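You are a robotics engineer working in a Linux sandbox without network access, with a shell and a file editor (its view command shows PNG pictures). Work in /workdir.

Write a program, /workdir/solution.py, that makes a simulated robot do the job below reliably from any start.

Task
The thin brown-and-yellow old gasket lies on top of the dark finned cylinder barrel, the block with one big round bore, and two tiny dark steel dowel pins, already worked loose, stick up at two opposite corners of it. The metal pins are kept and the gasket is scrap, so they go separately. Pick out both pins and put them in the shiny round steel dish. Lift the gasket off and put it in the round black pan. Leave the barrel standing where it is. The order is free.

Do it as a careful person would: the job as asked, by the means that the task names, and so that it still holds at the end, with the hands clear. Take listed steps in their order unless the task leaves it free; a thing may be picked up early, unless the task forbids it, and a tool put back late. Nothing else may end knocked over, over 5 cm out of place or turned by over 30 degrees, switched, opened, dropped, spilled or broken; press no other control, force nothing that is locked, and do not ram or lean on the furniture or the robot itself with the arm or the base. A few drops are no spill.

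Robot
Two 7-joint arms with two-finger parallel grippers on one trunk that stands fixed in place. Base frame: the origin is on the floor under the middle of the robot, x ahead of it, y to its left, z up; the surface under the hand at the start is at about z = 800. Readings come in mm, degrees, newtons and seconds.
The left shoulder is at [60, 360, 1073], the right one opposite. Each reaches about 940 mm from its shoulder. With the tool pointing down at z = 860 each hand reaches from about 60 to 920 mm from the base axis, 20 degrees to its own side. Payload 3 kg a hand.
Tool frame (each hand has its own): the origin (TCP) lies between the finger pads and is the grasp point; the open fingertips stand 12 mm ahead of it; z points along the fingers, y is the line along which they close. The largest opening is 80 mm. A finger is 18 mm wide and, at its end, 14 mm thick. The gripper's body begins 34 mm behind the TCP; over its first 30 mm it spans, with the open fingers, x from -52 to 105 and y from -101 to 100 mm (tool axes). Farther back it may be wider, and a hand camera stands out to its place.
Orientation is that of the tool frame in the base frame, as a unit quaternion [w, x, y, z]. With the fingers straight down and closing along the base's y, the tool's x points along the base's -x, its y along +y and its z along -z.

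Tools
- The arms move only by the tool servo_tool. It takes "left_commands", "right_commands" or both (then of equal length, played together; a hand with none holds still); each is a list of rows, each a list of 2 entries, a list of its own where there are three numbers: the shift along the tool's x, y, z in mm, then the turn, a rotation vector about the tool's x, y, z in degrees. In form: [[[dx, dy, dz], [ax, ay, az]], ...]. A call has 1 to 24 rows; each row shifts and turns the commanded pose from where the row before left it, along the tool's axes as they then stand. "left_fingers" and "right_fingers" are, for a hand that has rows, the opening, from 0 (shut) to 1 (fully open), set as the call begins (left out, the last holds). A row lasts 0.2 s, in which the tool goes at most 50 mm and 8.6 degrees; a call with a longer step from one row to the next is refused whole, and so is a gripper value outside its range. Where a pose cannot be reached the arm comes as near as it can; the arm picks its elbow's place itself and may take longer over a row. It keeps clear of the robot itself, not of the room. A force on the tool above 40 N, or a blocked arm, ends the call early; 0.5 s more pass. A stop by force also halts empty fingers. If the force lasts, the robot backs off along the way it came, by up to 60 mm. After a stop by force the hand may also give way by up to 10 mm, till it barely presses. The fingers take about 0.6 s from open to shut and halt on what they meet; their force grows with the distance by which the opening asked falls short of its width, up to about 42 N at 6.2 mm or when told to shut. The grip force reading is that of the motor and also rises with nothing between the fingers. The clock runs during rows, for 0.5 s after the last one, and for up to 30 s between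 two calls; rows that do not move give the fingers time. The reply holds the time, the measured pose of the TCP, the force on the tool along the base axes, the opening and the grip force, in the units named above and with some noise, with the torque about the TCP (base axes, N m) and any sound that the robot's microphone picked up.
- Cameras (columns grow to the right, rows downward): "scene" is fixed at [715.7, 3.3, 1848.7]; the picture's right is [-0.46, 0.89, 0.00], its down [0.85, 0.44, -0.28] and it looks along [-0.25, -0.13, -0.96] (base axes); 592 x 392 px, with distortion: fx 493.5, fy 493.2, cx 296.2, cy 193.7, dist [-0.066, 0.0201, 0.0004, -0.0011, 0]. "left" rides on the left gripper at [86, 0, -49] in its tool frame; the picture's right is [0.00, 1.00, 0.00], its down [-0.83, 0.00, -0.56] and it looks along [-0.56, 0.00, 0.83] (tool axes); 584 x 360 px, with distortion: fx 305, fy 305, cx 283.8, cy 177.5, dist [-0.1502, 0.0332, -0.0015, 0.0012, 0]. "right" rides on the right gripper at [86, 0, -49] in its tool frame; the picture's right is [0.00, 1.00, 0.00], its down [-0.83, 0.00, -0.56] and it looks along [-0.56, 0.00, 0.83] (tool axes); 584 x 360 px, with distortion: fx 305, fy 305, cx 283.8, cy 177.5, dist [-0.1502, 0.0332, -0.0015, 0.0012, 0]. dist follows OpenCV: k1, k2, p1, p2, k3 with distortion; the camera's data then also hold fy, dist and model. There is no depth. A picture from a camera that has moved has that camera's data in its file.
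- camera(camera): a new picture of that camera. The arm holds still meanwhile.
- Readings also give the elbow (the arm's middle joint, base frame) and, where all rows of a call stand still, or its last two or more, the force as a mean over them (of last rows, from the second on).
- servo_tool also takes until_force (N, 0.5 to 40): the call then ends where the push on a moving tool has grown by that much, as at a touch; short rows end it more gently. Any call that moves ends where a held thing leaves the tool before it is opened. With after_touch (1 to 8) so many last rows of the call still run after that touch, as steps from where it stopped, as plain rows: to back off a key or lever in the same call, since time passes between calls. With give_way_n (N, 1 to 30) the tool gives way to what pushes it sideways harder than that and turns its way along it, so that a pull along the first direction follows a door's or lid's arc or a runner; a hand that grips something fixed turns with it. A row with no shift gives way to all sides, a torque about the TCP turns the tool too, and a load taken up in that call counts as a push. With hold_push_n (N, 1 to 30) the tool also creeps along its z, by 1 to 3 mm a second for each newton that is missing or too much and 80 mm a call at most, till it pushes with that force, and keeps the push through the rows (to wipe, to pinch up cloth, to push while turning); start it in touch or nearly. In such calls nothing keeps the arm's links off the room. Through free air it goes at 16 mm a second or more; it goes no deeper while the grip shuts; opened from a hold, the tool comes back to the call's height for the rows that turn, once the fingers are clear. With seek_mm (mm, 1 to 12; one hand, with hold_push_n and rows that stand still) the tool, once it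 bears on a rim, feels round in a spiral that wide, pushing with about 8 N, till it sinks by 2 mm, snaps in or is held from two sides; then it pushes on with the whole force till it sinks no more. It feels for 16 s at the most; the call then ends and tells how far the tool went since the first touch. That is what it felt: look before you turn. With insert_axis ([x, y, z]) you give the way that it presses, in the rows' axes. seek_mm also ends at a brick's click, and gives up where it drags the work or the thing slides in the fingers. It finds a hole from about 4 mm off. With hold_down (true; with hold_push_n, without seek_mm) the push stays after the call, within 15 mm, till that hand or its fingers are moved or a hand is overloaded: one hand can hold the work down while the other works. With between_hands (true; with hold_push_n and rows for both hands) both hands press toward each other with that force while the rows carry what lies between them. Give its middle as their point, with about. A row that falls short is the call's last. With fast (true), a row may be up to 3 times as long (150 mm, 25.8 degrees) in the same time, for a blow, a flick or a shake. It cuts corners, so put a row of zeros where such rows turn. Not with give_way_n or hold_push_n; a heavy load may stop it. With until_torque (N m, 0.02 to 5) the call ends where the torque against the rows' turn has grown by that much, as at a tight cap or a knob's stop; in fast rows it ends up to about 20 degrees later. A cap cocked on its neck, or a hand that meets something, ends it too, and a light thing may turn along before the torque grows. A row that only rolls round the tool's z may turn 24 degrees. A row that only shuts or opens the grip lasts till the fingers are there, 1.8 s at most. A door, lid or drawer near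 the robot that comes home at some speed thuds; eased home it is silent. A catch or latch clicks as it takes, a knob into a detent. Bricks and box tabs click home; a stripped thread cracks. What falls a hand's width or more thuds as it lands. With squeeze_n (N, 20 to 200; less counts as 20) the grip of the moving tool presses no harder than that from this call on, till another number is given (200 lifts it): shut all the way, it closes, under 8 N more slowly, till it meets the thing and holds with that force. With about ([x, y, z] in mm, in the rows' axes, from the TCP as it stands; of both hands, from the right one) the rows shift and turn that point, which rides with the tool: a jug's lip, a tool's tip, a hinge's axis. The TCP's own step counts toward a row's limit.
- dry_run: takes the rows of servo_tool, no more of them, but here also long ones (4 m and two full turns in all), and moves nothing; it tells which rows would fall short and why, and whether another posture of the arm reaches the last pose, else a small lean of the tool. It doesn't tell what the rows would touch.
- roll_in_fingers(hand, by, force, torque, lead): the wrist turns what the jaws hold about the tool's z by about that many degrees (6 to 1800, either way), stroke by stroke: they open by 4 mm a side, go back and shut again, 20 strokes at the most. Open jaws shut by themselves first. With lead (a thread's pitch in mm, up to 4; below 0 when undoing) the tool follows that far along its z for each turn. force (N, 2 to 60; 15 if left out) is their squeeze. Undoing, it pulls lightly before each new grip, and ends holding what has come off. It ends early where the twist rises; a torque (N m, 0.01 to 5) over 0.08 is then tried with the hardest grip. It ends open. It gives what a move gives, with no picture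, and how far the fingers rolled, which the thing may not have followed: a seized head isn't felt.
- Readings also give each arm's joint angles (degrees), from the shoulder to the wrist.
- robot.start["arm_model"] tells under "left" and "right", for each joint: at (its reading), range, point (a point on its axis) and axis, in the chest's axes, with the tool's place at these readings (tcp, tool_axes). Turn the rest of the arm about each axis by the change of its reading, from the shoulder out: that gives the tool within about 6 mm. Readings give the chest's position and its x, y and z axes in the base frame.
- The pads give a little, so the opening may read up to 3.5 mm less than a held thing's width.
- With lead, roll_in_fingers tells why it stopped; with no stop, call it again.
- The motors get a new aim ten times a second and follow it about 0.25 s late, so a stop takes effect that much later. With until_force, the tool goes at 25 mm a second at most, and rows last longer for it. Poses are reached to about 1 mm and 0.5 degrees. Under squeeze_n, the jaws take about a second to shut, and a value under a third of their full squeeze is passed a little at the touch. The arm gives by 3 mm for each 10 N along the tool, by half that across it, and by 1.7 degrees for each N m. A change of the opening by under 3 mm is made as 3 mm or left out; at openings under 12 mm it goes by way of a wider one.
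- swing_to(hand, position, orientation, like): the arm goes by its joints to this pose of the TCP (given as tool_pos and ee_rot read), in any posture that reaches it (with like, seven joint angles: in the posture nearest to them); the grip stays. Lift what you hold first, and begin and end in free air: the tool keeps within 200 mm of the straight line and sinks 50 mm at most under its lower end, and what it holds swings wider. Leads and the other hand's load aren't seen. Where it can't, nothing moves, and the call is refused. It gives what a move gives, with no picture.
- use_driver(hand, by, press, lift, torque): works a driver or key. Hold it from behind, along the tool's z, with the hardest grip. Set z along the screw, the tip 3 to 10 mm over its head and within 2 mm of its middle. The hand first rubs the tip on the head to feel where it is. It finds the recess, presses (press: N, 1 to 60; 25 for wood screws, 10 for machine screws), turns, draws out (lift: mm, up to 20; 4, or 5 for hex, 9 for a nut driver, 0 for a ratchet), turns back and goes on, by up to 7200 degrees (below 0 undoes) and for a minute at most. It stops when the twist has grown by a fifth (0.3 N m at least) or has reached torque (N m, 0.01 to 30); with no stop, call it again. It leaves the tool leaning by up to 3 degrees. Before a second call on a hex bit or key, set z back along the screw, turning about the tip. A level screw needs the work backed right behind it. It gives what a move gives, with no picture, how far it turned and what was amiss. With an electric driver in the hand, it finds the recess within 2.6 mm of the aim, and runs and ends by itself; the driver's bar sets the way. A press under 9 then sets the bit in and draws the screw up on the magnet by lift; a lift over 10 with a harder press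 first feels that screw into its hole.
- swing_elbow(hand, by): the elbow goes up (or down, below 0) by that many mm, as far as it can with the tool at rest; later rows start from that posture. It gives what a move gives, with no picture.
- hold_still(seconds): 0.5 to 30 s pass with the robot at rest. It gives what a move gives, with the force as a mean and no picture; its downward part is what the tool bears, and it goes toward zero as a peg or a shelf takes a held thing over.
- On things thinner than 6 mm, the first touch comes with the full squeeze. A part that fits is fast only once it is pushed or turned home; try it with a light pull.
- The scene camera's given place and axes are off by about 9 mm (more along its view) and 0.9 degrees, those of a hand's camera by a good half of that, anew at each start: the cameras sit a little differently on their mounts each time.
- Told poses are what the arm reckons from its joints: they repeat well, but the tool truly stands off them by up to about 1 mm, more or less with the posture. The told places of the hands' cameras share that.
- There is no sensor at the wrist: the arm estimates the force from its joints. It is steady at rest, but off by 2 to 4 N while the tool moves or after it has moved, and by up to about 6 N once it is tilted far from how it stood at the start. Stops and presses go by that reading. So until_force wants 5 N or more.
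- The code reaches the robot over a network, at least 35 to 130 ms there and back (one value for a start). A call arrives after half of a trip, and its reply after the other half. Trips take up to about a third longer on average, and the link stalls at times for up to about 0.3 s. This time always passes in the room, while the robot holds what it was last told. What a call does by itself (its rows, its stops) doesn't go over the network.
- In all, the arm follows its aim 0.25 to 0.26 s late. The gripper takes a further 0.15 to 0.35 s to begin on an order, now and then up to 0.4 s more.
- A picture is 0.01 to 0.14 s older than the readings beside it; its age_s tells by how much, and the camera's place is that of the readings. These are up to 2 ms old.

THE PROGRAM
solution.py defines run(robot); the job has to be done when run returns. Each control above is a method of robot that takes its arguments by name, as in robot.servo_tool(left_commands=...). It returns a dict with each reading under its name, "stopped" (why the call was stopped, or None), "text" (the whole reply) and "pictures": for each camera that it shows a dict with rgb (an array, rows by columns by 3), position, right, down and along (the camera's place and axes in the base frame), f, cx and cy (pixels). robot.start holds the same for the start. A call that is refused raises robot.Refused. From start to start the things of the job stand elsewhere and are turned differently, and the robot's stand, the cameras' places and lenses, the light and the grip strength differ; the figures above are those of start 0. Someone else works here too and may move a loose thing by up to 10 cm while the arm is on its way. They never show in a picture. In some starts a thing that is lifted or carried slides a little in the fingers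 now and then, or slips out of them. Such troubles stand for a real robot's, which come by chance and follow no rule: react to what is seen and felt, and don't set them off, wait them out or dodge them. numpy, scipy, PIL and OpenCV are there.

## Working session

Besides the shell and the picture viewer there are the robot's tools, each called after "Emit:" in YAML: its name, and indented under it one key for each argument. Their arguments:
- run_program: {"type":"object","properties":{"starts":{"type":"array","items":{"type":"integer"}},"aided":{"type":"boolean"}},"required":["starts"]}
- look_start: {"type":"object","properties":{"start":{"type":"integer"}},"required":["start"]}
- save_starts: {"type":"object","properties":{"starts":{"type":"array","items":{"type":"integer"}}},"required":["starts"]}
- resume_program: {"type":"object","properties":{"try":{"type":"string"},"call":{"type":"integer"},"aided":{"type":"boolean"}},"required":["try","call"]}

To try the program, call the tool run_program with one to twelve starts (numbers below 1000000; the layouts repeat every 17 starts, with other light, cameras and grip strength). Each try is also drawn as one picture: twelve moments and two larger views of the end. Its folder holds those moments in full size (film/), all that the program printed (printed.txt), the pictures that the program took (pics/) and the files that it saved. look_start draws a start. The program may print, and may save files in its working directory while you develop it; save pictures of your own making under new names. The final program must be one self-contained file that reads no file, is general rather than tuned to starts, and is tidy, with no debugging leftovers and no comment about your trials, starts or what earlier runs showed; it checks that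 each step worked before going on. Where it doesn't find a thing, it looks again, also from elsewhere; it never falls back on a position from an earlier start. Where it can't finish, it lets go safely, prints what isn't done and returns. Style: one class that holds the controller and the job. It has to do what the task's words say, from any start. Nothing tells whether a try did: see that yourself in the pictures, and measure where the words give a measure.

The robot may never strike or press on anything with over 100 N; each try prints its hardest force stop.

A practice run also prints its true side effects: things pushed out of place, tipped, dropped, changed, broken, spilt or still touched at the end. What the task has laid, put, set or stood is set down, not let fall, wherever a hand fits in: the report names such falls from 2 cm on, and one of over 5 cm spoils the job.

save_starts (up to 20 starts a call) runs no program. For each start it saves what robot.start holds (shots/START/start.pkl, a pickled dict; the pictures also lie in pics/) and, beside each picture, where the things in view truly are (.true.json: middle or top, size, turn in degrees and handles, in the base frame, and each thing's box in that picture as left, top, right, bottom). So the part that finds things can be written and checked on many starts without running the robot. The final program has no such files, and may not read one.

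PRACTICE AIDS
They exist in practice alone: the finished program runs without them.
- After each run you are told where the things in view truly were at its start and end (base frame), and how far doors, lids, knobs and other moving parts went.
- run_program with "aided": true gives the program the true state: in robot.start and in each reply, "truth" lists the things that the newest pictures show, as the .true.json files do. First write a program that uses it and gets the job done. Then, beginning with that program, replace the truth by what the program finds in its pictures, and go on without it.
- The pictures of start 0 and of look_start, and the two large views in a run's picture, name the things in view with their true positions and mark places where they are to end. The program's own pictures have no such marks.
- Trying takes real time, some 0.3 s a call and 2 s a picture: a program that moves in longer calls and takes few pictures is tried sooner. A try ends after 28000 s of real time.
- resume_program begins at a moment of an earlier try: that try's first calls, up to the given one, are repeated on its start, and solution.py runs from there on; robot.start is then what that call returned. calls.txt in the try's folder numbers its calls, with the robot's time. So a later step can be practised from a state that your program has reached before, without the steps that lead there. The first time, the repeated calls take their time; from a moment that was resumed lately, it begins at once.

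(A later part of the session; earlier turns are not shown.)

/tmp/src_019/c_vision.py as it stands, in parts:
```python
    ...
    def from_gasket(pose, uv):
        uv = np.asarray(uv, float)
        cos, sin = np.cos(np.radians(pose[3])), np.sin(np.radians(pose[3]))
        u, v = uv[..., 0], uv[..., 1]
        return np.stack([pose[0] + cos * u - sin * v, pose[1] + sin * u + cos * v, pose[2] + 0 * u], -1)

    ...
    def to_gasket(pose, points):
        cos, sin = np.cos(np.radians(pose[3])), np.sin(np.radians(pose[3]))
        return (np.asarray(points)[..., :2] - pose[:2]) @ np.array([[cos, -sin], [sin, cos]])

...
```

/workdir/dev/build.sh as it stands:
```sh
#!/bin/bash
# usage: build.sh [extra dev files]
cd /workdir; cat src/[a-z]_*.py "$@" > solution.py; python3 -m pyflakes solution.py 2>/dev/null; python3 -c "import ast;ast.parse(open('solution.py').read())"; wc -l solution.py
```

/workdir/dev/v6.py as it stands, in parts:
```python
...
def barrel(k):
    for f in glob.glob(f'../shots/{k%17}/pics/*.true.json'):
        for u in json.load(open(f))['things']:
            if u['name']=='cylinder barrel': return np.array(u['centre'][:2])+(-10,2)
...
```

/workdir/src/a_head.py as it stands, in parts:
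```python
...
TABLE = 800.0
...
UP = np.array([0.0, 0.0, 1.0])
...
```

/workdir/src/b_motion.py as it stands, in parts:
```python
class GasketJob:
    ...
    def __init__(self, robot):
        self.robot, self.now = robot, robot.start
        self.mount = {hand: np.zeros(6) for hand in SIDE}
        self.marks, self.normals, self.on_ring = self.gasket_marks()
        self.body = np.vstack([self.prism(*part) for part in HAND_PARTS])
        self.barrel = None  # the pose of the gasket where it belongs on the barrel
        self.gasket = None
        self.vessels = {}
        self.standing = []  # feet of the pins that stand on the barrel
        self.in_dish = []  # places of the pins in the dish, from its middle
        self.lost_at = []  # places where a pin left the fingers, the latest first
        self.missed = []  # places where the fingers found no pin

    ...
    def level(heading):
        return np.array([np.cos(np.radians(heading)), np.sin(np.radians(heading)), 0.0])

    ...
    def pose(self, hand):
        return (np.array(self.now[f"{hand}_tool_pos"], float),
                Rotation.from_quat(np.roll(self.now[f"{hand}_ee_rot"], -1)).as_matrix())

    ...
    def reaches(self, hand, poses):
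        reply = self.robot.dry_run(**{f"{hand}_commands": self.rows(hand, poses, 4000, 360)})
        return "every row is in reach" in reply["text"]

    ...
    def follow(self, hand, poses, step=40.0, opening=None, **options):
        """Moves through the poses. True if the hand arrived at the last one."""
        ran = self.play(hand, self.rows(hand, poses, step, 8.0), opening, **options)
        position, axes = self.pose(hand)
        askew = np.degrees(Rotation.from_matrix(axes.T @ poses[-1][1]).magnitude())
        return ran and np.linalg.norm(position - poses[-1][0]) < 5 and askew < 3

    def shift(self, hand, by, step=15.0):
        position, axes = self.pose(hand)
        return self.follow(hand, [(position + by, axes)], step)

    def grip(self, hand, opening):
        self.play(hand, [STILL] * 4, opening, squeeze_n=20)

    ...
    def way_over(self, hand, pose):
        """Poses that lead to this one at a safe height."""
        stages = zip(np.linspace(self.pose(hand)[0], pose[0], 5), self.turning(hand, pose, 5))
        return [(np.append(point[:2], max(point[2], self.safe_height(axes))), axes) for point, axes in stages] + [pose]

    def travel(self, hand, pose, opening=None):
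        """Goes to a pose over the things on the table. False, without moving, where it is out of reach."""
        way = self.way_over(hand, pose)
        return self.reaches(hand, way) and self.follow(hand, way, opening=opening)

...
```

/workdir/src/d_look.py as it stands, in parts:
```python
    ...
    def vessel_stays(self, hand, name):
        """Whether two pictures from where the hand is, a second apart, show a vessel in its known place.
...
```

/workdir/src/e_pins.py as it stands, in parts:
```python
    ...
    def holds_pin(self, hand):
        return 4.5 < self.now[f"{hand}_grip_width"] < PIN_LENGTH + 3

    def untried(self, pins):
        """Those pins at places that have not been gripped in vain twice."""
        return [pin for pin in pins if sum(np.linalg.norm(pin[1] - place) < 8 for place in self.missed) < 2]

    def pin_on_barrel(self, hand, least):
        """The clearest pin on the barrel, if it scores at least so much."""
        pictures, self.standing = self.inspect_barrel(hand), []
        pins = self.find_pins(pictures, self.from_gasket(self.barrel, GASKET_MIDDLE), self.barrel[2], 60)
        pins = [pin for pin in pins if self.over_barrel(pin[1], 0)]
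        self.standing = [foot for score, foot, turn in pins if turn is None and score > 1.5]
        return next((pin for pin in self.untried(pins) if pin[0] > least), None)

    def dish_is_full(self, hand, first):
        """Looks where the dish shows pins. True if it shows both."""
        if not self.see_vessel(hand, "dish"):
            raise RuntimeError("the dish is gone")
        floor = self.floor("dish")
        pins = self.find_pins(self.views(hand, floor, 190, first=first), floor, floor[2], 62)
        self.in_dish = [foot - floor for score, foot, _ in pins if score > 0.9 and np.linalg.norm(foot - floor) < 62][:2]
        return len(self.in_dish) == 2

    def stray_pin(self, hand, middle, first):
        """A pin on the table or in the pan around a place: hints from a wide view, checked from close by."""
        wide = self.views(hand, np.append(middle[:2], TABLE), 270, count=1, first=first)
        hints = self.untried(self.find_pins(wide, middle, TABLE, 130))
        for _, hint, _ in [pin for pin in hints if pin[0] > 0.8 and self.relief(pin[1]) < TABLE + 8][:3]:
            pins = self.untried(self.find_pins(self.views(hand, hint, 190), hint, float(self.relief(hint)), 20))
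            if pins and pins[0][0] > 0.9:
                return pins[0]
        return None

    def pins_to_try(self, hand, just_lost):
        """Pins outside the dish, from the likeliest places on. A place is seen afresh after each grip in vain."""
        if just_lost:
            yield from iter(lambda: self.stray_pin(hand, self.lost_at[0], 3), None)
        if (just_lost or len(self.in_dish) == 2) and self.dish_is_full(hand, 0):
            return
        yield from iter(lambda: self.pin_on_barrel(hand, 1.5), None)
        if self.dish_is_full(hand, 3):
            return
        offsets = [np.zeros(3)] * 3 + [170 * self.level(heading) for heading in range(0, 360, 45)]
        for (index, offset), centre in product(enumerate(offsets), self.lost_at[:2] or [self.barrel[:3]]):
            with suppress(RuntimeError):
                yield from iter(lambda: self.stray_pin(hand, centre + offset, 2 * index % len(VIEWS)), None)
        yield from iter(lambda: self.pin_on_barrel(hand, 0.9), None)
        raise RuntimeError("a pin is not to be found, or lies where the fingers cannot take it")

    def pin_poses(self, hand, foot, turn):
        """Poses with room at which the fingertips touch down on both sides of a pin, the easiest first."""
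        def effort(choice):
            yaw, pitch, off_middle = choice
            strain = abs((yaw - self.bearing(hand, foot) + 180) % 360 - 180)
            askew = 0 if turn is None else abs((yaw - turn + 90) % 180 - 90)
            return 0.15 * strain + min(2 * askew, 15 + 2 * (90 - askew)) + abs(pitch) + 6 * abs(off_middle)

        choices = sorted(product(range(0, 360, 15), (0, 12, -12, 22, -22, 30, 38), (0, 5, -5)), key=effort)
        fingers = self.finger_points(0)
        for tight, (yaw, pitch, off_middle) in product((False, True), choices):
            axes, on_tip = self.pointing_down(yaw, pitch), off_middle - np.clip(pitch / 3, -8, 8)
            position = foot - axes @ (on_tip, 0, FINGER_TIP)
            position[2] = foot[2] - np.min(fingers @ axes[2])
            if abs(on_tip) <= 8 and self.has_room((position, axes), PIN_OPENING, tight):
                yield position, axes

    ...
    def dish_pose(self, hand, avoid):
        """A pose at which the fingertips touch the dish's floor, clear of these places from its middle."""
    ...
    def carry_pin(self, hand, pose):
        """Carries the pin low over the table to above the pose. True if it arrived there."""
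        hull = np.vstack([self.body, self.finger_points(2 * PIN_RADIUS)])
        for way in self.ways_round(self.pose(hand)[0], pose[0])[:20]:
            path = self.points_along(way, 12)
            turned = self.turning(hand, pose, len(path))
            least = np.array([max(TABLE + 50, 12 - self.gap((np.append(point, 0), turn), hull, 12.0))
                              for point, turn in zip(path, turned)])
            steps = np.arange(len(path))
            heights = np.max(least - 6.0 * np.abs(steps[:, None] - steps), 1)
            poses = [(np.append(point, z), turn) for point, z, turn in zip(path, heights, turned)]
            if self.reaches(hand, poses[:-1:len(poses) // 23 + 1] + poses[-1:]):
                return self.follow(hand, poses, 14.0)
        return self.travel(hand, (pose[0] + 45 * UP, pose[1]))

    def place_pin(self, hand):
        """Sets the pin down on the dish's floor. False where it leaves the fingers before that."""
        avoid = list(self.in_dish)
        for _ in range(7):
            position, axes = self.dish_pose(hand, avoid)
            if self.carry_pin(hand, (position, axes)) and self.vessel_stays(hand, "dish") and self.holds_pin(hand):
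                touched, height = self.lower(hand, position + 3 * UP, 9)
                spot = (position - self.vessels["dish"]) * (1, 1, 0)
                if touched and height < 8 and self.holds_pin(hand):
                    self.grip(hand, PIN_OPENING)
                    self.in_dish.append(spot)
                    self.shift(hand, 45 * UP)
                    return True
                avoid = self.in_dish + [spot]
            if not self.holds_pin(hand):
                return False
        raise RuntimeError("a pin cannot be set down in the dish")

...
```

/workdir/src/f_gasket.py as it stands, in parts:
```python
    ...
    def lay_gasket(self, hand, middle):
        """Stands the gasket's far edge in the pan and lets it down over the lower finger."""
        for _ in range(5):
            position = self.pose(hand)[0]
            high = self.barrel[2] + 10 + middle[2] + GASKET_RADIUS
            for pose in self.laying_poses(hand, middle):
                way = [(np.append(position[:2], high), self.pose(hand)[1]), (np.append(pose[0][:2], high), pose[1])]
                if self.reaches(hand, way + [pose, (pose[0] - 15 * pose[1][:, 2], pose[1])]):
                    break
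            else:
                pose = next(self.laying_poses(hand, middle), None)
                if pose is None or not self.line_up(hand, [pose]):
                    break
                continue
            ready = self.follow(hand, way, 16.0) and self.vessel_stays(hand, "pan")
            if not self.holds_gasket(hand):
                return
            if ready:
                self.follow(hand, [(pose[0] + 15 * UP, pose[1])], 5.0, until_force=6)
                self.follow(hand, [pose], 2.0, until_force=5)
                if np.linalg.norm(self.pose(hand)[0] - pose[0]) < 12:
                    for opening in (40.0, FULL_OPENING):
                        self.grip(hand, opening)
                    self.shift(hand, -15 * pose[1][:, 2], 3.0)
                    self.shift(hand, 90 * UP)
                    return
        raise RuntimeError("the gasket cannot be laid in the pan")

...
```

View /workdir/runs/021_start35/film.png

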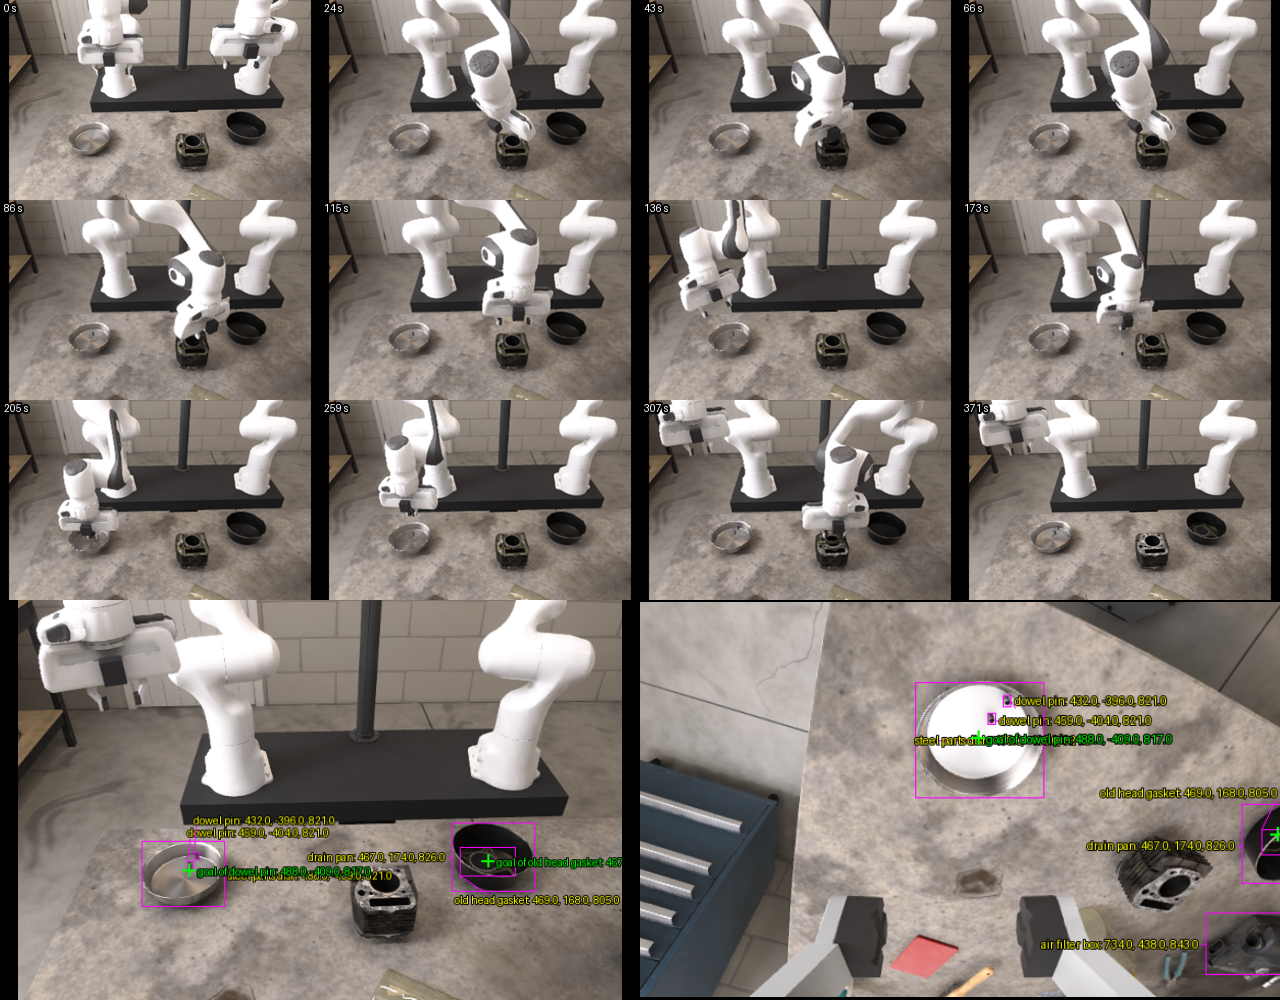

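```bash
cd /workdir; python3 - <<'E'
def sub(f,a,b):
    s=open(f).read(); assert s.count(a)==1,(f,a,s.count(a)); open(f,'w').write(s.replace(a,b))
H='src/a_head.py'; M='src/b_motion.py'; P='src/e_pins.py'; G='src/f_gasket.py'
sub(P,'yaw, pitch, off_middle = choice','yaw, pitch, off_middle, tight = choice')
sub(P,'min(2 * askew, 15 + 2 * (90 - askew)) + abs(pitch) + 6 * abs(off_middle)','min(3 * askew, 15 + 3 * (90 - askew)) + abs(pitch) + 5 * abs(off_middle) + 40 * tight')
sub(P,'''        choices = sorted(product(range(0, 360, 15), (0, 12, -12, 22, -22, 30, 38), (0, 5, -5)), key=effort)
''','''        choices = product(range(0, 360, 15), (0, 12, -12, 22, -22, 30, 38), (0, 5, -5), (False, True))
''')
sub(P,'for tight, (yaw, pitch, off_middle) in product((False, True), choices):','for yaw, pitch, off_middle, tight in sorted(choices, key=effort):')
sub(P,'''            steps = np.arange(len(path))
''','''            least[-1] = max(least[-1], TABLE + 72)
            steps = np.arange(len(path))
''')
sub(P,'''        for _ in range(7):
            position, axes = self.dish_pose(hand, avoid)
            if self.carry_pin(hand, (position, axes)) and self.vessel_stays(hand, "dish") and self.holds_pin(hand):
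''','''        for attempt in range(8):
            position, axes = self.dish_pose(hand, avoid)
            ready = self.carry_pin(hand, (position, axes)) and (attempt > 3 or self.vessel_stays(hand, "dish"))
            if ready and self.holds_pin(hand):
''')
sub(G,'''        for _ in range(5):
            position = self.pose(hand)[0]
''','''        for attempt in range(7):
            position = self.pose(hand)[0]
''')
sub(G,'''and self.vessel_stays(hand, "pan")''','''and (attempt > 3 or self.vessel_stays(hand, "pan"))''')
E
dev/build.sh dev/trace.py
```

```text
1031 solution.py
```

Emit:
resume_program:
  try: "019_start35"
  call: 77

```text
start 35: the program ran to its end; ended at 319 s after 191 calls; force stops 0; side effects: none; picture: runs/022_start35/film.png
truly, at the start (base frame, mm): dowel pin middle [595.0, -80.0, 896.0], turned -90.0 degrees; steel parts dish middle [496.0, -413.0, 821.0], turned -150.0 degrees; dowel pin middle [565.0, -20.0, 896.0], turned -90.0 degrees; old head gasket middle [595.0, -56.0, 889.0], turned -90.0 degrees; drain pan middle [466.0, 173.0, 826.0], turned 120.0 degrees; cylinder barrel middle [590.0, -52.0, 844.0], turned -90.0 degrees; petrol bottle middle [832.0, 29.0, 843.0], turned 149.0 degrees
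truly, at the end (base frame, mm): dowel pin middle [467.0, -411.0, 821.0], turned -152.0 degrees; steel parts dish middle [496.0, -413.0, 821.0], turned -150.0 degrees; dowel pin middle [508.0, -414.0, 821.0], turned 141.0 degrees; old head gasket middle [470.0, 168.0, 805.0], turned -77.0 degrees; drain pan middle [467.0, 174.0, 826.0], turned 120.0 degrees; air filter box middle [734.0, 438.0, 843.0], turned -90.0 degrees; pressure plate middle [684.0, 545.0, 812.0], turned -90.0 degrees
Both pins are in the dish.
The gasket is in the pan.
```

```bash
cd /workdir; sed -n '/> pick_pin/,/< move_pins/p' runs/022_start35/log.txt | grep -v "picture right\|93[0-9].[0-9],z\|92[0-9].[0-9]\],z" | cut -c1-190 | head -60
```

```text
    > pick_pin right [485.5, 9.3, 800.0] None
      follow right ([486.0, 7.4, 843.1],z[0.1, -0.36, -0.93]) -> True | t159.7 p[485.9, 7.3, 843.7] F[1.3, -2.1, 1.0] w25.9  q[29, 28, 16, 114, -33, 54, -36]
      > lower right [486.0, 7.4, 818.6] 0
        follow right ([486.0, 7.4, 823.6],z[0.09, -0.36, -0.93]) 5.00 -> True | t161.2 p[486.4, 7.9, 823.4] F[1.0, -0.6, 1.4] w25.9  q[30, 31, 15, 113, -34, 53, -34]
        follow right ([486.0, 7.4, 818.6],z[0.09, -0.36, -0.93]) 1.50 -> True | t162.6 p[486.1, 6.7, 819.0] F[0.5, 0.1, 1.6] w25.9  q[31, 31, 13, 113, -33, 52, -35]
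      < lower (False,0.35)
      grip right 0 -> None | t164.9 p[486.2, 6.7, 819.1] F[0.5, 0.3, 1.3] w7.6 
      follow right ([486.0, 7.4, 838.1],z[0.1, -0.36, -0.93]) 5.00 -> True | t166.3 p[486.0, 7.7, 837.8] F[0.2, -1.2, -1.5] w7.6  q[31, 29, 14, 114, -32, 53, -36]
    < pick_pin True
  < take_next_pin True
  > place_pin right
    > dish_pose right ([-29.0, 1.5, 0.0])
    < dish_pose ([498.0, -412.2, 826.7],z[0.0, -0.0, -1.0])
    > carry_pin right ([498.0, -412.2, 826.7],z[0.0, -0.0, -1.0])
      follow right ([498.0, -412.2, 872.0],z[0.0, -0.0, -1.0]) 14.00 -> True | t175.9 p[497.2, -411.3, 872.9] F[2.0, -1.4, -1.2] w7.6  q[3, 3, -9, 148, 0, 27, 0]
    < carry_pin True
    > vessel_stays right dish
      find_vessel pic dish [496.0, -412.0, 841.0] 110 -> [496.0, -412.0, 841.0] cpu0.0
      find_vessel pic dish [496.0, -412.0, 841.0] 110 -> [496.0, -412.0, 841.0] cpu0.0
    < vessel_stays True
    > lower right [498.0, -412.2, 829.7] 9
      follow right ([498.0, -412.2, 834.7],z[-0.0, -0.01, -1.0]) 5.00 -> True | t181.0 p[497.8, -412.2, 835.1] F[0.6, -2.6, 1.8] w7.6  q[2, 10, -8, 148, 3, 21, -2]
      follow right ([498.0, -412.2, 820.7],z[-0.0, -0.01, -1.0]) 1.50 -> False | t182.5 p[498.1, -412.3, 832.3] F[0.3, -3.0, 2.6] w7.6 the force on the tool changed b q[2, 10, -8, 148, 3, 21
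      follow right ([498.1, -412.3, 834.8],z[-0.0, -0.01, -1.0]) 15.00 -> True | t183.2 p[498.0, -412.0, 834.4] F[0.4, -2.8, 0.7] w7.6  q[2, 10, -8, 148, 3, 21, -2]
    < lower (True,2.60)
    grip right 26.00 -> None | t184.9 p[498.1, -412.0, 834.4] F[0.4, -2.8, 0.8] w25.7 
    follow right ([498.1, -412.0, 879.4],z[-0.0, -0.01, -1.0]) 15.00 -> True | t186.1 p[498.3, -413.2, 879.9] F[0.4, -1.5, -1.2] w25.7  q[3, 2, -9, 148, 0, 28, 0]
  < place_pin True
  > take_next_pin right False
    > dish_is_full right 0
      > see_vessel right dish
        follow right ([486.3, -418.8, 1007.5],z[-0.21, -0.15, -0.97]) -> True | t188.9 p[486.2, -418.7, 1007.9] F[1.0, -1.4, 0.7] w79.4  q[4, -9, -9, 137, -11, 64, -32]
        find_vessel pic dish [496.0, -412.0, 841.0] 150 -> [496.0, -412.0, 841.0] cpu0.0
      < see_vessel True
      follow right ([508.5, -426.9, 930.1],z[-0.24, 0.29, -0.93]) -> True | t193.1 p[508.4, -426.8, 929.3] F[2.1, -0.3, 2.6] w79.4  q[0, 5, -12, 132, 16, 61, 26]
      find_pins (pic,pic,pic) [496.0, -412.0, 814.0] 814.00 62 -> ((2.07,[507.5, -413.5, 814.0],None),(1.90,[466.5, -411.0, 814.0],None),(0.35,[548.0, -386.0, 814.0],90)) cpu1.1
    < dish_is_full True
  < take_next_pin False
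< move_pins None
```

```bash
cd /workdir; sed -n '/> stray_pin/,/> pick_pin/p' runs/022_start35/log.txt | grep -v "picture right" | cut -c1-190 | head -24
```

```text
    > stray_pin right [580.0, -50.2, 889.4] 0
      follow right ([582.7, -53.4, 986.2],z[-0.24, 0.29, -0.93]) -> True | t142.8 p[580.8, -53.3, 986.0] F[0.9, -1.5, 0.4] w79.9  q[18, 18, 7, 107, 21, 62, 63]
      find_pins (pic) [580.0, -50.2, 889.4] 800.00 130 -> ((2.25,[484.5, 8.8, 800.0],None),(1.00,[499.0, -146.7, 800.0],None),(0.80,[703.0, -49.2, 800.0],None),(0.43,[630.0, 18.8, 800.0],45)
      follow right ([495.0, -3.7, 930.1],z[-0.24, 0.29, -0.93]) -> True | t146.3 p[495.8, -3.8, 930.5] F[3.1, -2.9, 0.6] w79.9  q[23, 15, 11, 121, 25, 48, 66]
      follow right ([450.3, 8.8, 927.7],z[0.0, 0.0, -1.0]) -> True | t149.7 p[449.7, 9.7, 927.9] F[2.1, -2.5, 1.7] w79.9  q[30, 10, 13, 129, -3, 41, 46]
      follow right ([478.5, -24.8, 927.7],z[0.0, 0.0, -1.0]) -> True | t153.8 p[478.5, -25.2, 927.8] F[1.4, -0.8, -0.5] w79.9  q[19, 10, 19, 129, -5, 41, -37]
      find_pins (pic,pic,pic) [484.5, 8.8, 800.0] 800.00 20 -> ((2.53,[485.5, 9.3, 800.0],None)) cpu0.2
    < stray_pin (2.53,[485.5, 9.3, 800.0],None)
    > pick_pin right [485.5, 9.3, 800.0] None
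```

```bash
cd /workdir; cat > dev/drops.py <<'E'

import random
class T(GasketJob):
    tests = None
    def place_pin(self, hand):
        if self.tests is None:
            b = self.barrel; g = lambda u, v: np.append(self.from_gasket(b, (u, v))[:2], TABLE)
            r = random.Random(int(self.robot.start['pictures']['scene']['rgb'].sum()))
            a = lambda: self.level(r.uniform(0, 360))
            al = [('near', g(-45.5 - 19, r.uniform(-40, 40))), ('right', g(r.uniform(-30, 40), -56 - 19)), ('left', g(r.uniform(-30, 40), 52 + 19)),
                  ('far', g(59.5 + 22, r.uniform(-40, 40))), ('dish', np.append(self.vessels['dish'][:2], TABLE) + 90 * a()),
                  ('pan', np.append(self.vessels['pan'][:2], TABLE) + 94 * self.level(r.uniform(-150, -30))), ('free', g(-150, -100))]
            r.shuffle(al); self.tests = al[:5]
        while self.tests:
            name, foot = self.tests.pop(0)
            ps = [p for p in islice(self.pin_poses(hand, foot, None), 200) if p[1][2, 2] > -0.93]
            for pos, axes in ps[:30]:
                if self.reaches(hand, self.way_over(hand, (pos + 12 * UP, axes))): break
            else:
                print('no pose for', name); continue
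            self.shift(hand, 50 * UP)
            self.travel(hand, (pos + 30 * UP, axes)); self.follow(hand, [(pos + 10 * UP, axes)], 4.0, until_force=6)
            print('drop', name, np.round(foot), 't', self.now['t'], 'held', self.holds_pin(hand))
            self.grip(hand, 26); self.shift(hand, 60 * UP)
            return False
        return super().place_pin(hand)
    def pick_pin(self, hand, foot, turn):
        r = super().pick_pin(hand, foot, turn)
        y, p, _ = Rotation.from_matrix(self.pose(hand)[1] @ np.diag([-1, 1, -1])).as_euler('ZYX', degrees=True)
        print('  pick', np.round(self.to_gasket(self.barrel, foot)), round(foot[2]), turn, r, self.now[hand + '_grip_width'], 'yaw', round(y), 'pitch', round(p))
        return r
    def move_gasket(self, hand): pass
def run(robot):
    T(robot).run()
E
dev/build.sh dev/trace.py dev/drops.py
```

```text
1065 solution.py
```

Emit:
run_program:
  starts: [0,2,3,12]

```text
start 0: the program ran to its end; ended at 1204 s after 1004 calls; force stops 0; side effects: none; picture: runs/023_start0/film.png
truly, at the start (base frame, mm): dowel pin middle [545.0, -30.0, 896.0], turned -90.0 degrees; steel parts dish middle [684.0, -271.0, 821.0], turned -70.0 degrees; dowel pin middle [515.0, 30.0, 896.0], turned -90.0 degrees; old head gasket middle [545.0, -6.0, 889.0], turned -90.0 degrees; drain pan middle [493.0, 160.0, 826.0], turned 96.0 degrees; cylinder barrel middle [540.0, -2.0, 844.0], turned -90.0 degrees; petrol bottle middle [782.0, 79.0, 843.0], turned 149.0 degrees
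truly, at the end (base frame, mm): dowel pin middle [565.0, -64.0, 804.0], turned 41.0 degrees; steel parts dish middle [684.0, -271.0, 821.0], turned -70.0 degrees; dowel pin middle [473.0, 23.0, 804.0], turned 105.0 degrees; old head gasket middle [545.0, -6.0, 889.0], turned -90.0 degrees; drain pan middle [493.0, 160.0, 826.0], turned 96.0 degrees; air filter box middle [684.0, 488.0, 843.0], turned -90.0 degrees; pressure plate middle [634.0, 595.0, 812.0], turned -90.0 degrees; large spanner middle [600.0, 675.0, 804.0], turned 144.0 degrees
  pick [ 15. -30.] 890 None True 7.4 yaw 30 pitch 0
drop dish [ 681. -182.  800.] t 49.9 held True
  pick [ 150. -187.] 800 None True 7.4 yaw 90 pitch 0
drop right [556. -76. 800.] t 92.6 held True
  pick [ 34. -66.] 800 135 False 79.4 yaw 80 pitch 0
  pick [ 34. -65.] 800 135 False 79.4 yaw 80 pitch 0
  pick [-15.  30.] 890 None True 7.0 yaw 45 pitch 0
drop near [466.  21. 800.] t 213.1 held True
  pick [-55.  24.] 800 15 False 79.7 yaw 80 pitch 0
  pick [-55.  24.] 800 15 False 79.7 yaw 80 pitch 0
  pick [ 40. -35.] 892 0 False 25.9 yaw 0 pitch 0
  pick [ 41. -35.] 890 0 False 25.9 yaw 0 pitch 0
  pick [42. 34.] 889 0 False 25.9 yaw 0 pitch 0
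  pick [42. 34.] 889 0 False 25.9 yaw 0 pitch 0
Not done: not both pins are in the dish (a pin is not to be found, or lies where the fingers cannot take it).
The gasket is in the pan.

start 2: the program ran to its end; ended at 1152 s after 1046 calls; force stops 0; side effects: none; picture: runs/023_start2/film.png
truly, at the start (base frame, mm): dowel pin middle [545.0, 70.0, 896.0], turned -90.0 degrees; steel parts dish middle [764.0, -143.0, 821.0], turned 118.0 degrees; dowel pin middle [515.0, 130.0, 896.0], turned -90.0 degrees; old head gasket middle [545.0, 94.0, 889.0], turned -90.0 degrees; drain pan middle [480.0, 287.0, 826.0], turned 134.0 degrees; cylinder barrel middle [540.0, 98.0, 844.0], turned -90.0 degrees
truly, at the end (base frame, mm): dowel pin middle [741.0, -151.0, 818.0], turned 107.0 degrees; steel parts dish middle [764.0, -143.0, 821.0], turned 118.0 degrees; dowel pin middle [475.0, 86.0, 807.0], turned 46.0 degrees; old head gasket middle [547.0, 100.0, 889.0], turned -90.0 degrees; drain pan middle [480.0, 287.0, 826.0], turned 134.0 degrees; air filter box middle [684.0, 588.0, 843.0], turned -90.0 degrees
  pick [ 15. -30.] 890 None True 7.3 yaw 45 pitch 0
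drop free [380.  -1. 800.] t 46.9 held True
  pick [-156. -106.] 800 None True 7.3 yaw 45 pitch 0
drop right [520.  24. 800.] t 86.3 held True
  pick [-15. -73.] 800 45 True 6.9 yaw -90 pitch 38
no pose for pan
drop dish [712. -69. 800.] t 133.4 held True
  pick [ 175. -186.] 800 120 False 80.0 yaw 80 pitch 0
  pick [-15.  30.] 890 None True 7.3 yaw 45 pitch 0
drop near [465.  86. 800.] t 227.4 held True
  pick [-55. -13.] 800 None False 80.0 yaw 80 pitch 0
  pick [-55. -13.] 800 None False 80.0 yaw 80 pitch 0
  pick [ 174. -187.] 800 105 True 7.0 yaw -45 pitch 0
  pick [ 162. -289.] 800 0 False 26.0 yaw 30 pitch 0
  pick [ 299. -419.] 800 None False 25.6 yaw 0 pitch 0
  pick [ 300. -422.] 800 None False 26.0 yaw 0 pitch 0
  pick [ 41. -35.] 891 0 False 26.0 yaw 0 pitch 0
  pick [ 41. -35.] 891 0 False 26.0 yaw 0 pitch 0
Not done: not both pins are in the dish (a pin is not to be found, or lies where the fingers cannot take it).
The gasket is in the pan.

start 3: the program ran to its end; ended at 202 s after 183 calls; force stops 0; side effects: none; picture: runs/023_start3/film.png
truly, at the start (base frame, mm): dowel pin middle [695.0, -80.0, 896.0], turned -90.0 degrees; steel parts dish middle [517.0, -349.0, 821.0], turned -68.0 degrees; dowel pin middle [665.0, -20.0, 896.0], turned -90.0 degrees; old head gasket middle [695.0, -56.0, 889.0], turned -90.0 degrees; drain pan middle [595.0, 124.0, 826.0], turned -10.0 degrees; cylinder barrel middle [690.0, -52.0, 844.0], turned -90.0 degrees; air filter box middle [834.0, 438.0, 843.0], turned -90.0 degrees
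truly, at the end (base frame, mm): dowel pin middle [485.0, -348.0, 818.0], turned 133.0 degrees; steel parts dish middle [517.0, -349.0, 821.0], turned -68.0 degrees; dowel pin middle [520.0, -348.0, 821.0], turned -119.0 degrees; old head gasket middle [695.0, -56.0, 889.0], turned -90.0 degrees; drain pan middle [595.0, 124.0, 826.0], turned -10.0 degrees
  pick [ 15. -30.] 891 None True 7.5 yaw 30 pitch 0
no pose for left
no pose for far
drop pan [541.  46. 800.] t 51.9 held True
  pick [-134.  101.] 800 None True 7.4 yaw 45 pitch -12
no pose for near
drop free [ 531. -151.  800.] t 90.7 held True
  pick [-156.  -91.] 800 60 True 6.7 yaw 60 pitch 0
  pick [-15.  30.] 889 None True 7.7 yaw 30 pitch 0
Both pins are in the dish.
The gasket is in the pan.

start 12: the program ran to its end; ended at 1293 s after 1100 calls; force stops 0; side effects: none; picture: runs/023_start12/film.png
truly, at the start (base frame, mm): dowel pin middle [545.0, -30.0, 896.0], turned -90.0 degrees; steel parts dish middle [392.0, -216.0, 821.0], turned -64.0 degrees; dowel pin middle [515.0, 30.0, 896.0], turned -90.0 degrees; old head gasket middle [545.0, -6.0, 889.0], turned -90.0 degrees; drain pan middle [490.0, 198.0, 826.0], turned 140.0 degrees; cylinder barrel middle [540.0, -2.0, 844.0], turned -90.0 degrees; air filter box middle [684.0, 488.0, 843.0], turned -90.0 degrees
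truly, at the end (base frame, mm): dowel pin middle [467.0, 35.0, 804.0], turned 77.0 degrees; steel parts dish middle [392.0, -216.0, 821.0], turned -64.0 degrees; dowel pin middle [366.0, -228.0, 821.0], turned -125.0 degrees; old head gasket middle [545.0, -6.0, 889.0], turned -90.0 degrees; drain pan middle [490.0, 198.0, 826.0], turned 140.0 degrees; air filter box middle [684.0, 488.0, 843.0], turned -90.0 degrees; pressure plate middle [634.0, 595.0, 812.0], turned -90.0 degrees; large spanner middle [600.0, 675.0, 804.0], turned 144.0 degrees
  pick [ 15. -30.] 889 None True 7.6 yaw 30 pitch 0
drop near [465.  36. 800.] t 56.4 held True
  pick [-62.  34.] 800 165 False 79.9 yaw 80 pitch 0
  pick [-62.  34.] 800 165 False 79.9 yaw 80 pitch 0
  pick [-15.  30.] 890 None True 7.3 yaw 45 pitch 0
drop right [521. -75. 800.] t 168.4 held True
  pick [-10. -78.] 800 90 True 7.1 yaw -90 pitch 30
no pose for left
drop far [611.  -2. 800.] t 377.0 held True
  pick [83. -3.] 800 0 False 25.5 yaw 0 pitch 30
  pick [82. -4.] 800 0 True 7.0 yaw 0 pitch 30
drop free [ 380. -100.  800.] t 528.4 held True
  pick [-157. -107.] 800 None True 7.6 yaw 60 pitch 0
  pick [ 41. -32.] 890 0 False 26.0 yaw 0 pitch 0
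  pick [ 42. -34.] 889 0 False 26.0 yaw 0 pitch 0
  pick [42. 34.] 889 0 False 26.0 yaw 0 pitch 0
  pick [42. 35.] 889 0 False 26.0 yaw 0 pitch 0
Not done: not both pins are in the dish (a pin is not to be found, or lies where the fingers cannot take it).
The gasket is in the pan.
```

```bash
cd /workdir; grep -A8 "> pick_pin right \[46" runs/023_start12/log.txt | cut -c1-170 | head -12; grep -c "reaches" runs/023_start12/log.txt;  grep -A5 "> pick_pin right \[70" runs/023_start2/log.txt | cut -c1-170 | head -8; grep -n "> stray_pin\|< stray_pin\|find_pins" runs/023_start12/log.txt | cut -c1-200 | sed -n '14,60p'
```

```text
    > pick_pin right [468.4, 34.5, 800.0] 165
    < pick_pin False
    follow right ([420.0, -470.0, 1150.0],z[0.0, 0.0, -1.0]) -> True | t85.8 p[419.3, -469.6, 1151.9] F[0.7, 1.8, -0.8] w79.9  q[-7, -33, -8, 138, -4, 74, -32]
    > stray_pin right [460.4, 33.5, 885.2] 3
      follow right ([445.3, 22.9, 985.4],z[-0.21, -0.15, -0.97]) -> True | t90.1 p[447.8, 22.6, 982.6] F[-0.6, -0.2, -1.7] w79.9  q[18, 14, 27, 112, -4, 69, 13]
      picture right -> pic #13
      find_pins (pic) [460.4, 33.5, 885.2] 800.00 130 -> ((2.17,[468.4, 34.0, 800.0],165),(0.78,[331.9, -10.5, 800.0],None),(0.36,[360.9, -59.5, 800.0],150),(0.35,[385.9,
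      follow right ([478.9, 21.4, 930.1],z[-0.24, 0.29, -0.93]) -> True | t95.5 p[479.0, 21.0, 930.6] F[-1.0, 0.2, 0.2] w79.9  q[17, 15, 20, 121, 23, 47, 70]
      picture right -> pic #14
--
    > pick_pin right [468.4, 34.5, 800.0] 165
    < pick_pin False
70
    > pick_pin right [705.8, -86.3, 800.0] 120
    < pick_pin False
    follow right ([420.0, -470.0, 1150.0],z[0.0, 0.0, -1.0]) -> True | t159.3 p[418.4, -468.8, 1150.7] F[1.1, -1.2, -0.4] w80.0  q[-16, -33, 0, 139, 0, 74, -36]
    > stray_pin right [710.8, -66.8, 884.8] 3
      follow right ([695.7, -77.4, 985.4],z[-0.21, -0.15, -0.97]) -> True | t163.5 p[695.8, -76.9, 983.0] F[-1.8, -0.9, -0.8] w80.0  q[12, 43, 19, 66, -15, 87, -3]
      picture right -> pic #20
--
    > pick_pin right [704.3, -86.8, 800.0] 105
122:      find_pins (pic,pic,pic) [541.3, -1.7, 890.1] 890.06 60 -> ((2.13,[514.8, 30.3, 890.1],None),(1.03,[571.3, -34.7, 890.1],0),(0.98,[571.3, 33.8, 890.1],0),(0.74,[558.3, -44.7, 890.1],60)) cpu1
140:    > stray_pin right [520.4, -75.2, 884.4] 3
143:      find_pins (pic) [520.4, -75.2, 884.4] 800.00 130 -> ((2.37,[467.9, 35.8, 800.0],165),(1.27,[519.4, -79.2, 800.0],90),(0.86,[446.4, -104.7, 800.0],None),(0.53,[572.4, -121.2, 800.0],None)) cp
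150:      find_pins (pic,pic,pic) [519.4, -79.2, 800.0] 800.00 20 -> ((0.81,[517.9, -77.7, 800.0],105)) cpu0.2
157:      find_pins (pic,pic,pic) [446.4, -104.7, 800.0] 800.00 20 -> ((0.47,[446.9, -101.7, 800.0],45)) cpu0.2
158:    < stray_pin None
171:      find_pins (pic,pic,pic) [392.0, -216.0, 814.0] 814.00 62 -> ((0.40,[444.5, -193.0, 814.0],135),(0.31,[453.5, -214.5, 814.0],90),(0.31,[439.5, -180.5, 814.0],90)) cpu1.0
186:      find_pins (pic,pic,pic) [541.4, -1.4, 888.7] 888.73 60 -> ((1.10,[570.9, -34.4, 888.7],0),(0.98,[571.9, 34.1, 888.7],0),(0.69,[558.9, -44.4, 888.7],60),(0.65,[588.9, 6.6, 888.7],150)) cpu1.0
200:      find_pins (pic,pic,pic) [392.0, -216.0, 814.0] 814.00 62 -> ((0.32,[440.5, -248.5, 814.0],90),(0.32,[446.5, -233.5, 814.0],45),(0.32,[448.5, -215.5, 814.0],120)) cpu1.0
202:    > stray_pin right [520.4, -75.2, 884.4] 0
205:      find_pins (pic) [520.4, -75.2, 884.4] 800.00 130 -> ((2.08,[466.9, 35.8, 800.0],165),(1.34,[518.9, -79.7, 800.0],90),(1.13,[645.4, 13.3, 800.0],90),(0.82,[448.4, -99.2, 800.0],None)) cpu0.8
212:      find_pins (pic,pic,pic) [518.9, -79.7, 800.0] 800.00 20 -> ((0.89,[517.9, -78.2, 800.0],105)) cpu0.2
219:      find_pins (pic,pic,pic) [645.4, 13.3, 800.0] 800.00 20 -> () cpu0.2
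226:      find_pins (pic,pic,pic) [448.4, -99.2, 800.0] 800.00 20 -> ((0.37,[447.4, -102.2, 800.0],45)) cpu0.2
227:    < stray_pin None
228:    > stray_pin right [460.4, 33.5, 885.2] 0
231:      find_pins (pic) [460.4, 33.5, 885.2] 800.00 130 -> ((2.15,[467.4, 34.0, 800.0],165),(0.99,[502.4, 134.0, 800.0],None),(0.76,[488.9, 134.0, 800.0],None),(0.75,[333.9, -5.0, 800.0],None)) cpu0
238:      find_pins (pic,pic,pic) [502.4, 134.0, 800.0] 804.00 20 -> ((0.49,[519.9, 136.0, 804.0],120),(0.40,[509.9, 138.0, 804.0],None),(0.38,[489.4, 132.0, 804.0],0)) cpu0.2
239:    < stray_pin None
240:    > stray_pin right [520.4, -75.2, 884.4] 2
243:      find_pins (pic) [520.4, -75.2, 884.4] 800.00 130 -> ((1.79,[467.9, 34.8, 800.0],165),(1.38,[521.4, -78.2, 800.0],90),(1.23,[519.9, -93.7, 800.0],None),(0.87,[449.4, -111.7, 800.0],None)) cpu
250:      find_pins (pic,pic,pic) [521.4, -78.2, 800.0] 800.00 20 -> ((0.81,[520.4, -78.7, 800.0],90)) cpu0.2
257:      find_pins (pic,pic,pic) [519.9, -93.7, 800.0] 800.00 20 -> ((1.00,[519.4, -78.2, 800.0],90)) cpu0.2
258:    < stray_pin (1.00,[519.4, -78.2, 800.0],90)
276:    > stray_pin right [610.2, -2.7, 895.9] 3
279:      find_pins (pic) [610.2, -2.7, 895.9] 800.00 130 -> ((1.13,[626.2, 24.3, 800.0],90),(0.65,[654.7, -5.2, 800.0],None),(0.52,[576.2, -116.7, 800.0],None),(0.41,[702.2, -11.7, 800.0],30)) cpu0.9
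286:      find_pins (pic,pic,pic) [626.2, 24.3, 800.0] 800.00 20 -> ((0.65,[609.7, 4.3, 800.0],15)) cpu0.2
287:    < stray_pin None
300:      find_pins (pic,pic,pic) [392.0, -216.0, 814.0] 814.00 62 -> ((0.33,[448.0, -203.5, 814.0],75),(0.31,[440.0, -182.0, 814.0],90)) cpu1.2
315:      find_pins (pic,pic,pic) [541.5, -2.0, 890.8] 890.79 60 -> ((1.13,[571.5, -35.0, 890.8],0),(0.93,[572.0, 33.5, 890.8],0),(0.80,[571.0, -16.5, 890.8],0),(0.77,[582.0, 31.0, 890.8],135)) cpu1.1
331:      find_pins (pic,pic,pic) [392.0, -216.0, 814.0] 814.00 62 -> () cpu1.2
333:    > stray_pin right [610.2, -2.7, 895.9] 0
336:      find_pins (pic) [610.2, -2.7, 895.9] 800.00 130 -> ((2.13,[612.2, -3.7, 800.0],0),(0.67,[657.2, 0.3, 800.0],None),(0.65,[708.2, -26.2, 800.0],135),(0.56,[582.7, 68.8, 800.0],45)) cpu0.9
343:      find_pins (pic,pic,pic) [612.2, -3.7, 800.0] 800.00 20 -> ((2.00,[612.7, -3.7, 800.0],0)) cpu0.2
344:    < stray_pin (2.00,[612.7, -3.7, 800.0],0)
361:    > stray_pin right [610.2, -2.7, 895.9] 0
364:      find_pins (pic) [610.2, -2.7, 895.9] 800.00 130 -> ((2.13,[611.2, -5.2, 800.0],0),(0.68,[656.7, -0.2, 800.0],None),(0.48,[703.7, -18.7, 800.0],150),(0.47,[577.7, -112.7, 800.0],None)) cpu0.9
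371:      find_pins (pic,pic,pic) [611.2, -5.2, 800.0] 800.00 20 -> ((1.96,[612.2, -4.7, 800.0],0)) cpu0.2
372:    < stray_pin (1.96,[612.2, -4.7, 800.0],0)
390:    > stray_pin right [378.2, -100.6, 884.8] 3
393:      find_pins (pic) [378.2, -100.6, 884.8] 800.00 130 -> ((1.79,[373.2, -106.6, 800.0],None),(1.07,[255.2, -65.1, 800.0],None),(0.92,[252.7, -156.1, 800.0],None),(0.86,[248.7, -100.6, 800.0],15)
400:      find_pins (pic,pic,pic) [373.2, -106.6, 800.0] 800.00 20 -> ((1.90,[372.2, -106.6, 800.0],None)) cpu0.2
401:    < stray_pin (1.90,[372.2, -106.6, 800.0],None)
446:      find_pins (pic,pic,pic) [541.3, -1.5, 889.2] 889.21 60 -> ((1.08,[570.8, -34.5, 889.2],0),(0.89,[571.8, 34.0, 889.2],0),(0.77,[581.8, 31.5, 889.2],135),(0.75,[570.8, -18.0, 889.2],0)) cpu1.2
462:      find_pins (pic,pic,pic) [392.0, -216.0, 814.0] 814.00 62 -> ((1.03,[366.0, -227.5, 814.0],None),(0.37,[449.5, -216.0, 814.0],60),(0.32,[445.5, -195.5, 814.0],75)) cpu1.2
464:    > stray_pin right [378.2, -100.6, 884.8] 0
467:      find_pins (pic) [378.2, -100.6, 884.8] 800.00 130 -> ((1.09,[264.7, -73.6, 800.0],0),(1.00,[274.7, 0.4, 800.0],105),(0.96,[256.7, -13.6, 800.0],0),(0.94,[265.2, -0.6, 800.0],0)) cpu0.9
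```

```bash
cd /workdir; python3 - <<'E'
def sub(f,a,b):
    s=open(f).read(); assert s.count(a)==1,(f,a,s.count(a)); open(f,'w').write(s.replace(a,b))
H='src/a_head.py'; M='src/b_motion.py'; P='src/e_pins.py'; G='src/f_gasket.py'
sub(P,'''    def pin_on_barrel(self, hand, least):
        """The clearest pin on the barrel, if it scores at least so much."""
''','''    def pin_on_barrel(self, hand):
        """The clearest pin on the barrel. What else looks like one while both are accounted for is noted."""
''')
sub(P,'''        return next((pin for pin in self.untried(pins) if pin[0] > least), None)
''','''        if len(self.standing) + len(self.in_dish) == 2:
            self.likenesses += [foot for score, foot, _ in pins if score <= 1.5]
        least = lambda foot: 1.5 if any(np.linalg.norm(foot - place) < 6 for place in self.likenesses) else 0.9
        return next((pin for pin in self.untried(pins) if pin[0] > least(pin[1])), None)
''')
sub(P,'self.pin_on_barrel(hand, 1.5)','self.pin_on_barrel(hand)')
sub(P,'''        yield from iter(lambda: self.pin_on_barrel(hand, 0.9), None)
''','')
sub(P,'pins[0][0] > 0.9','pins[0][0] > 0.7')
sub(P,'if score > 0.9 and np','if score > 0.8 and np')
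sub(M,'''        self.missed = []''','''        self.likenesses = []  # places where the gasket's marks look like a pin
        self.missed = []''')
E
dev/build.sh dev/trace.py
```

```text
1034 solution.py
```

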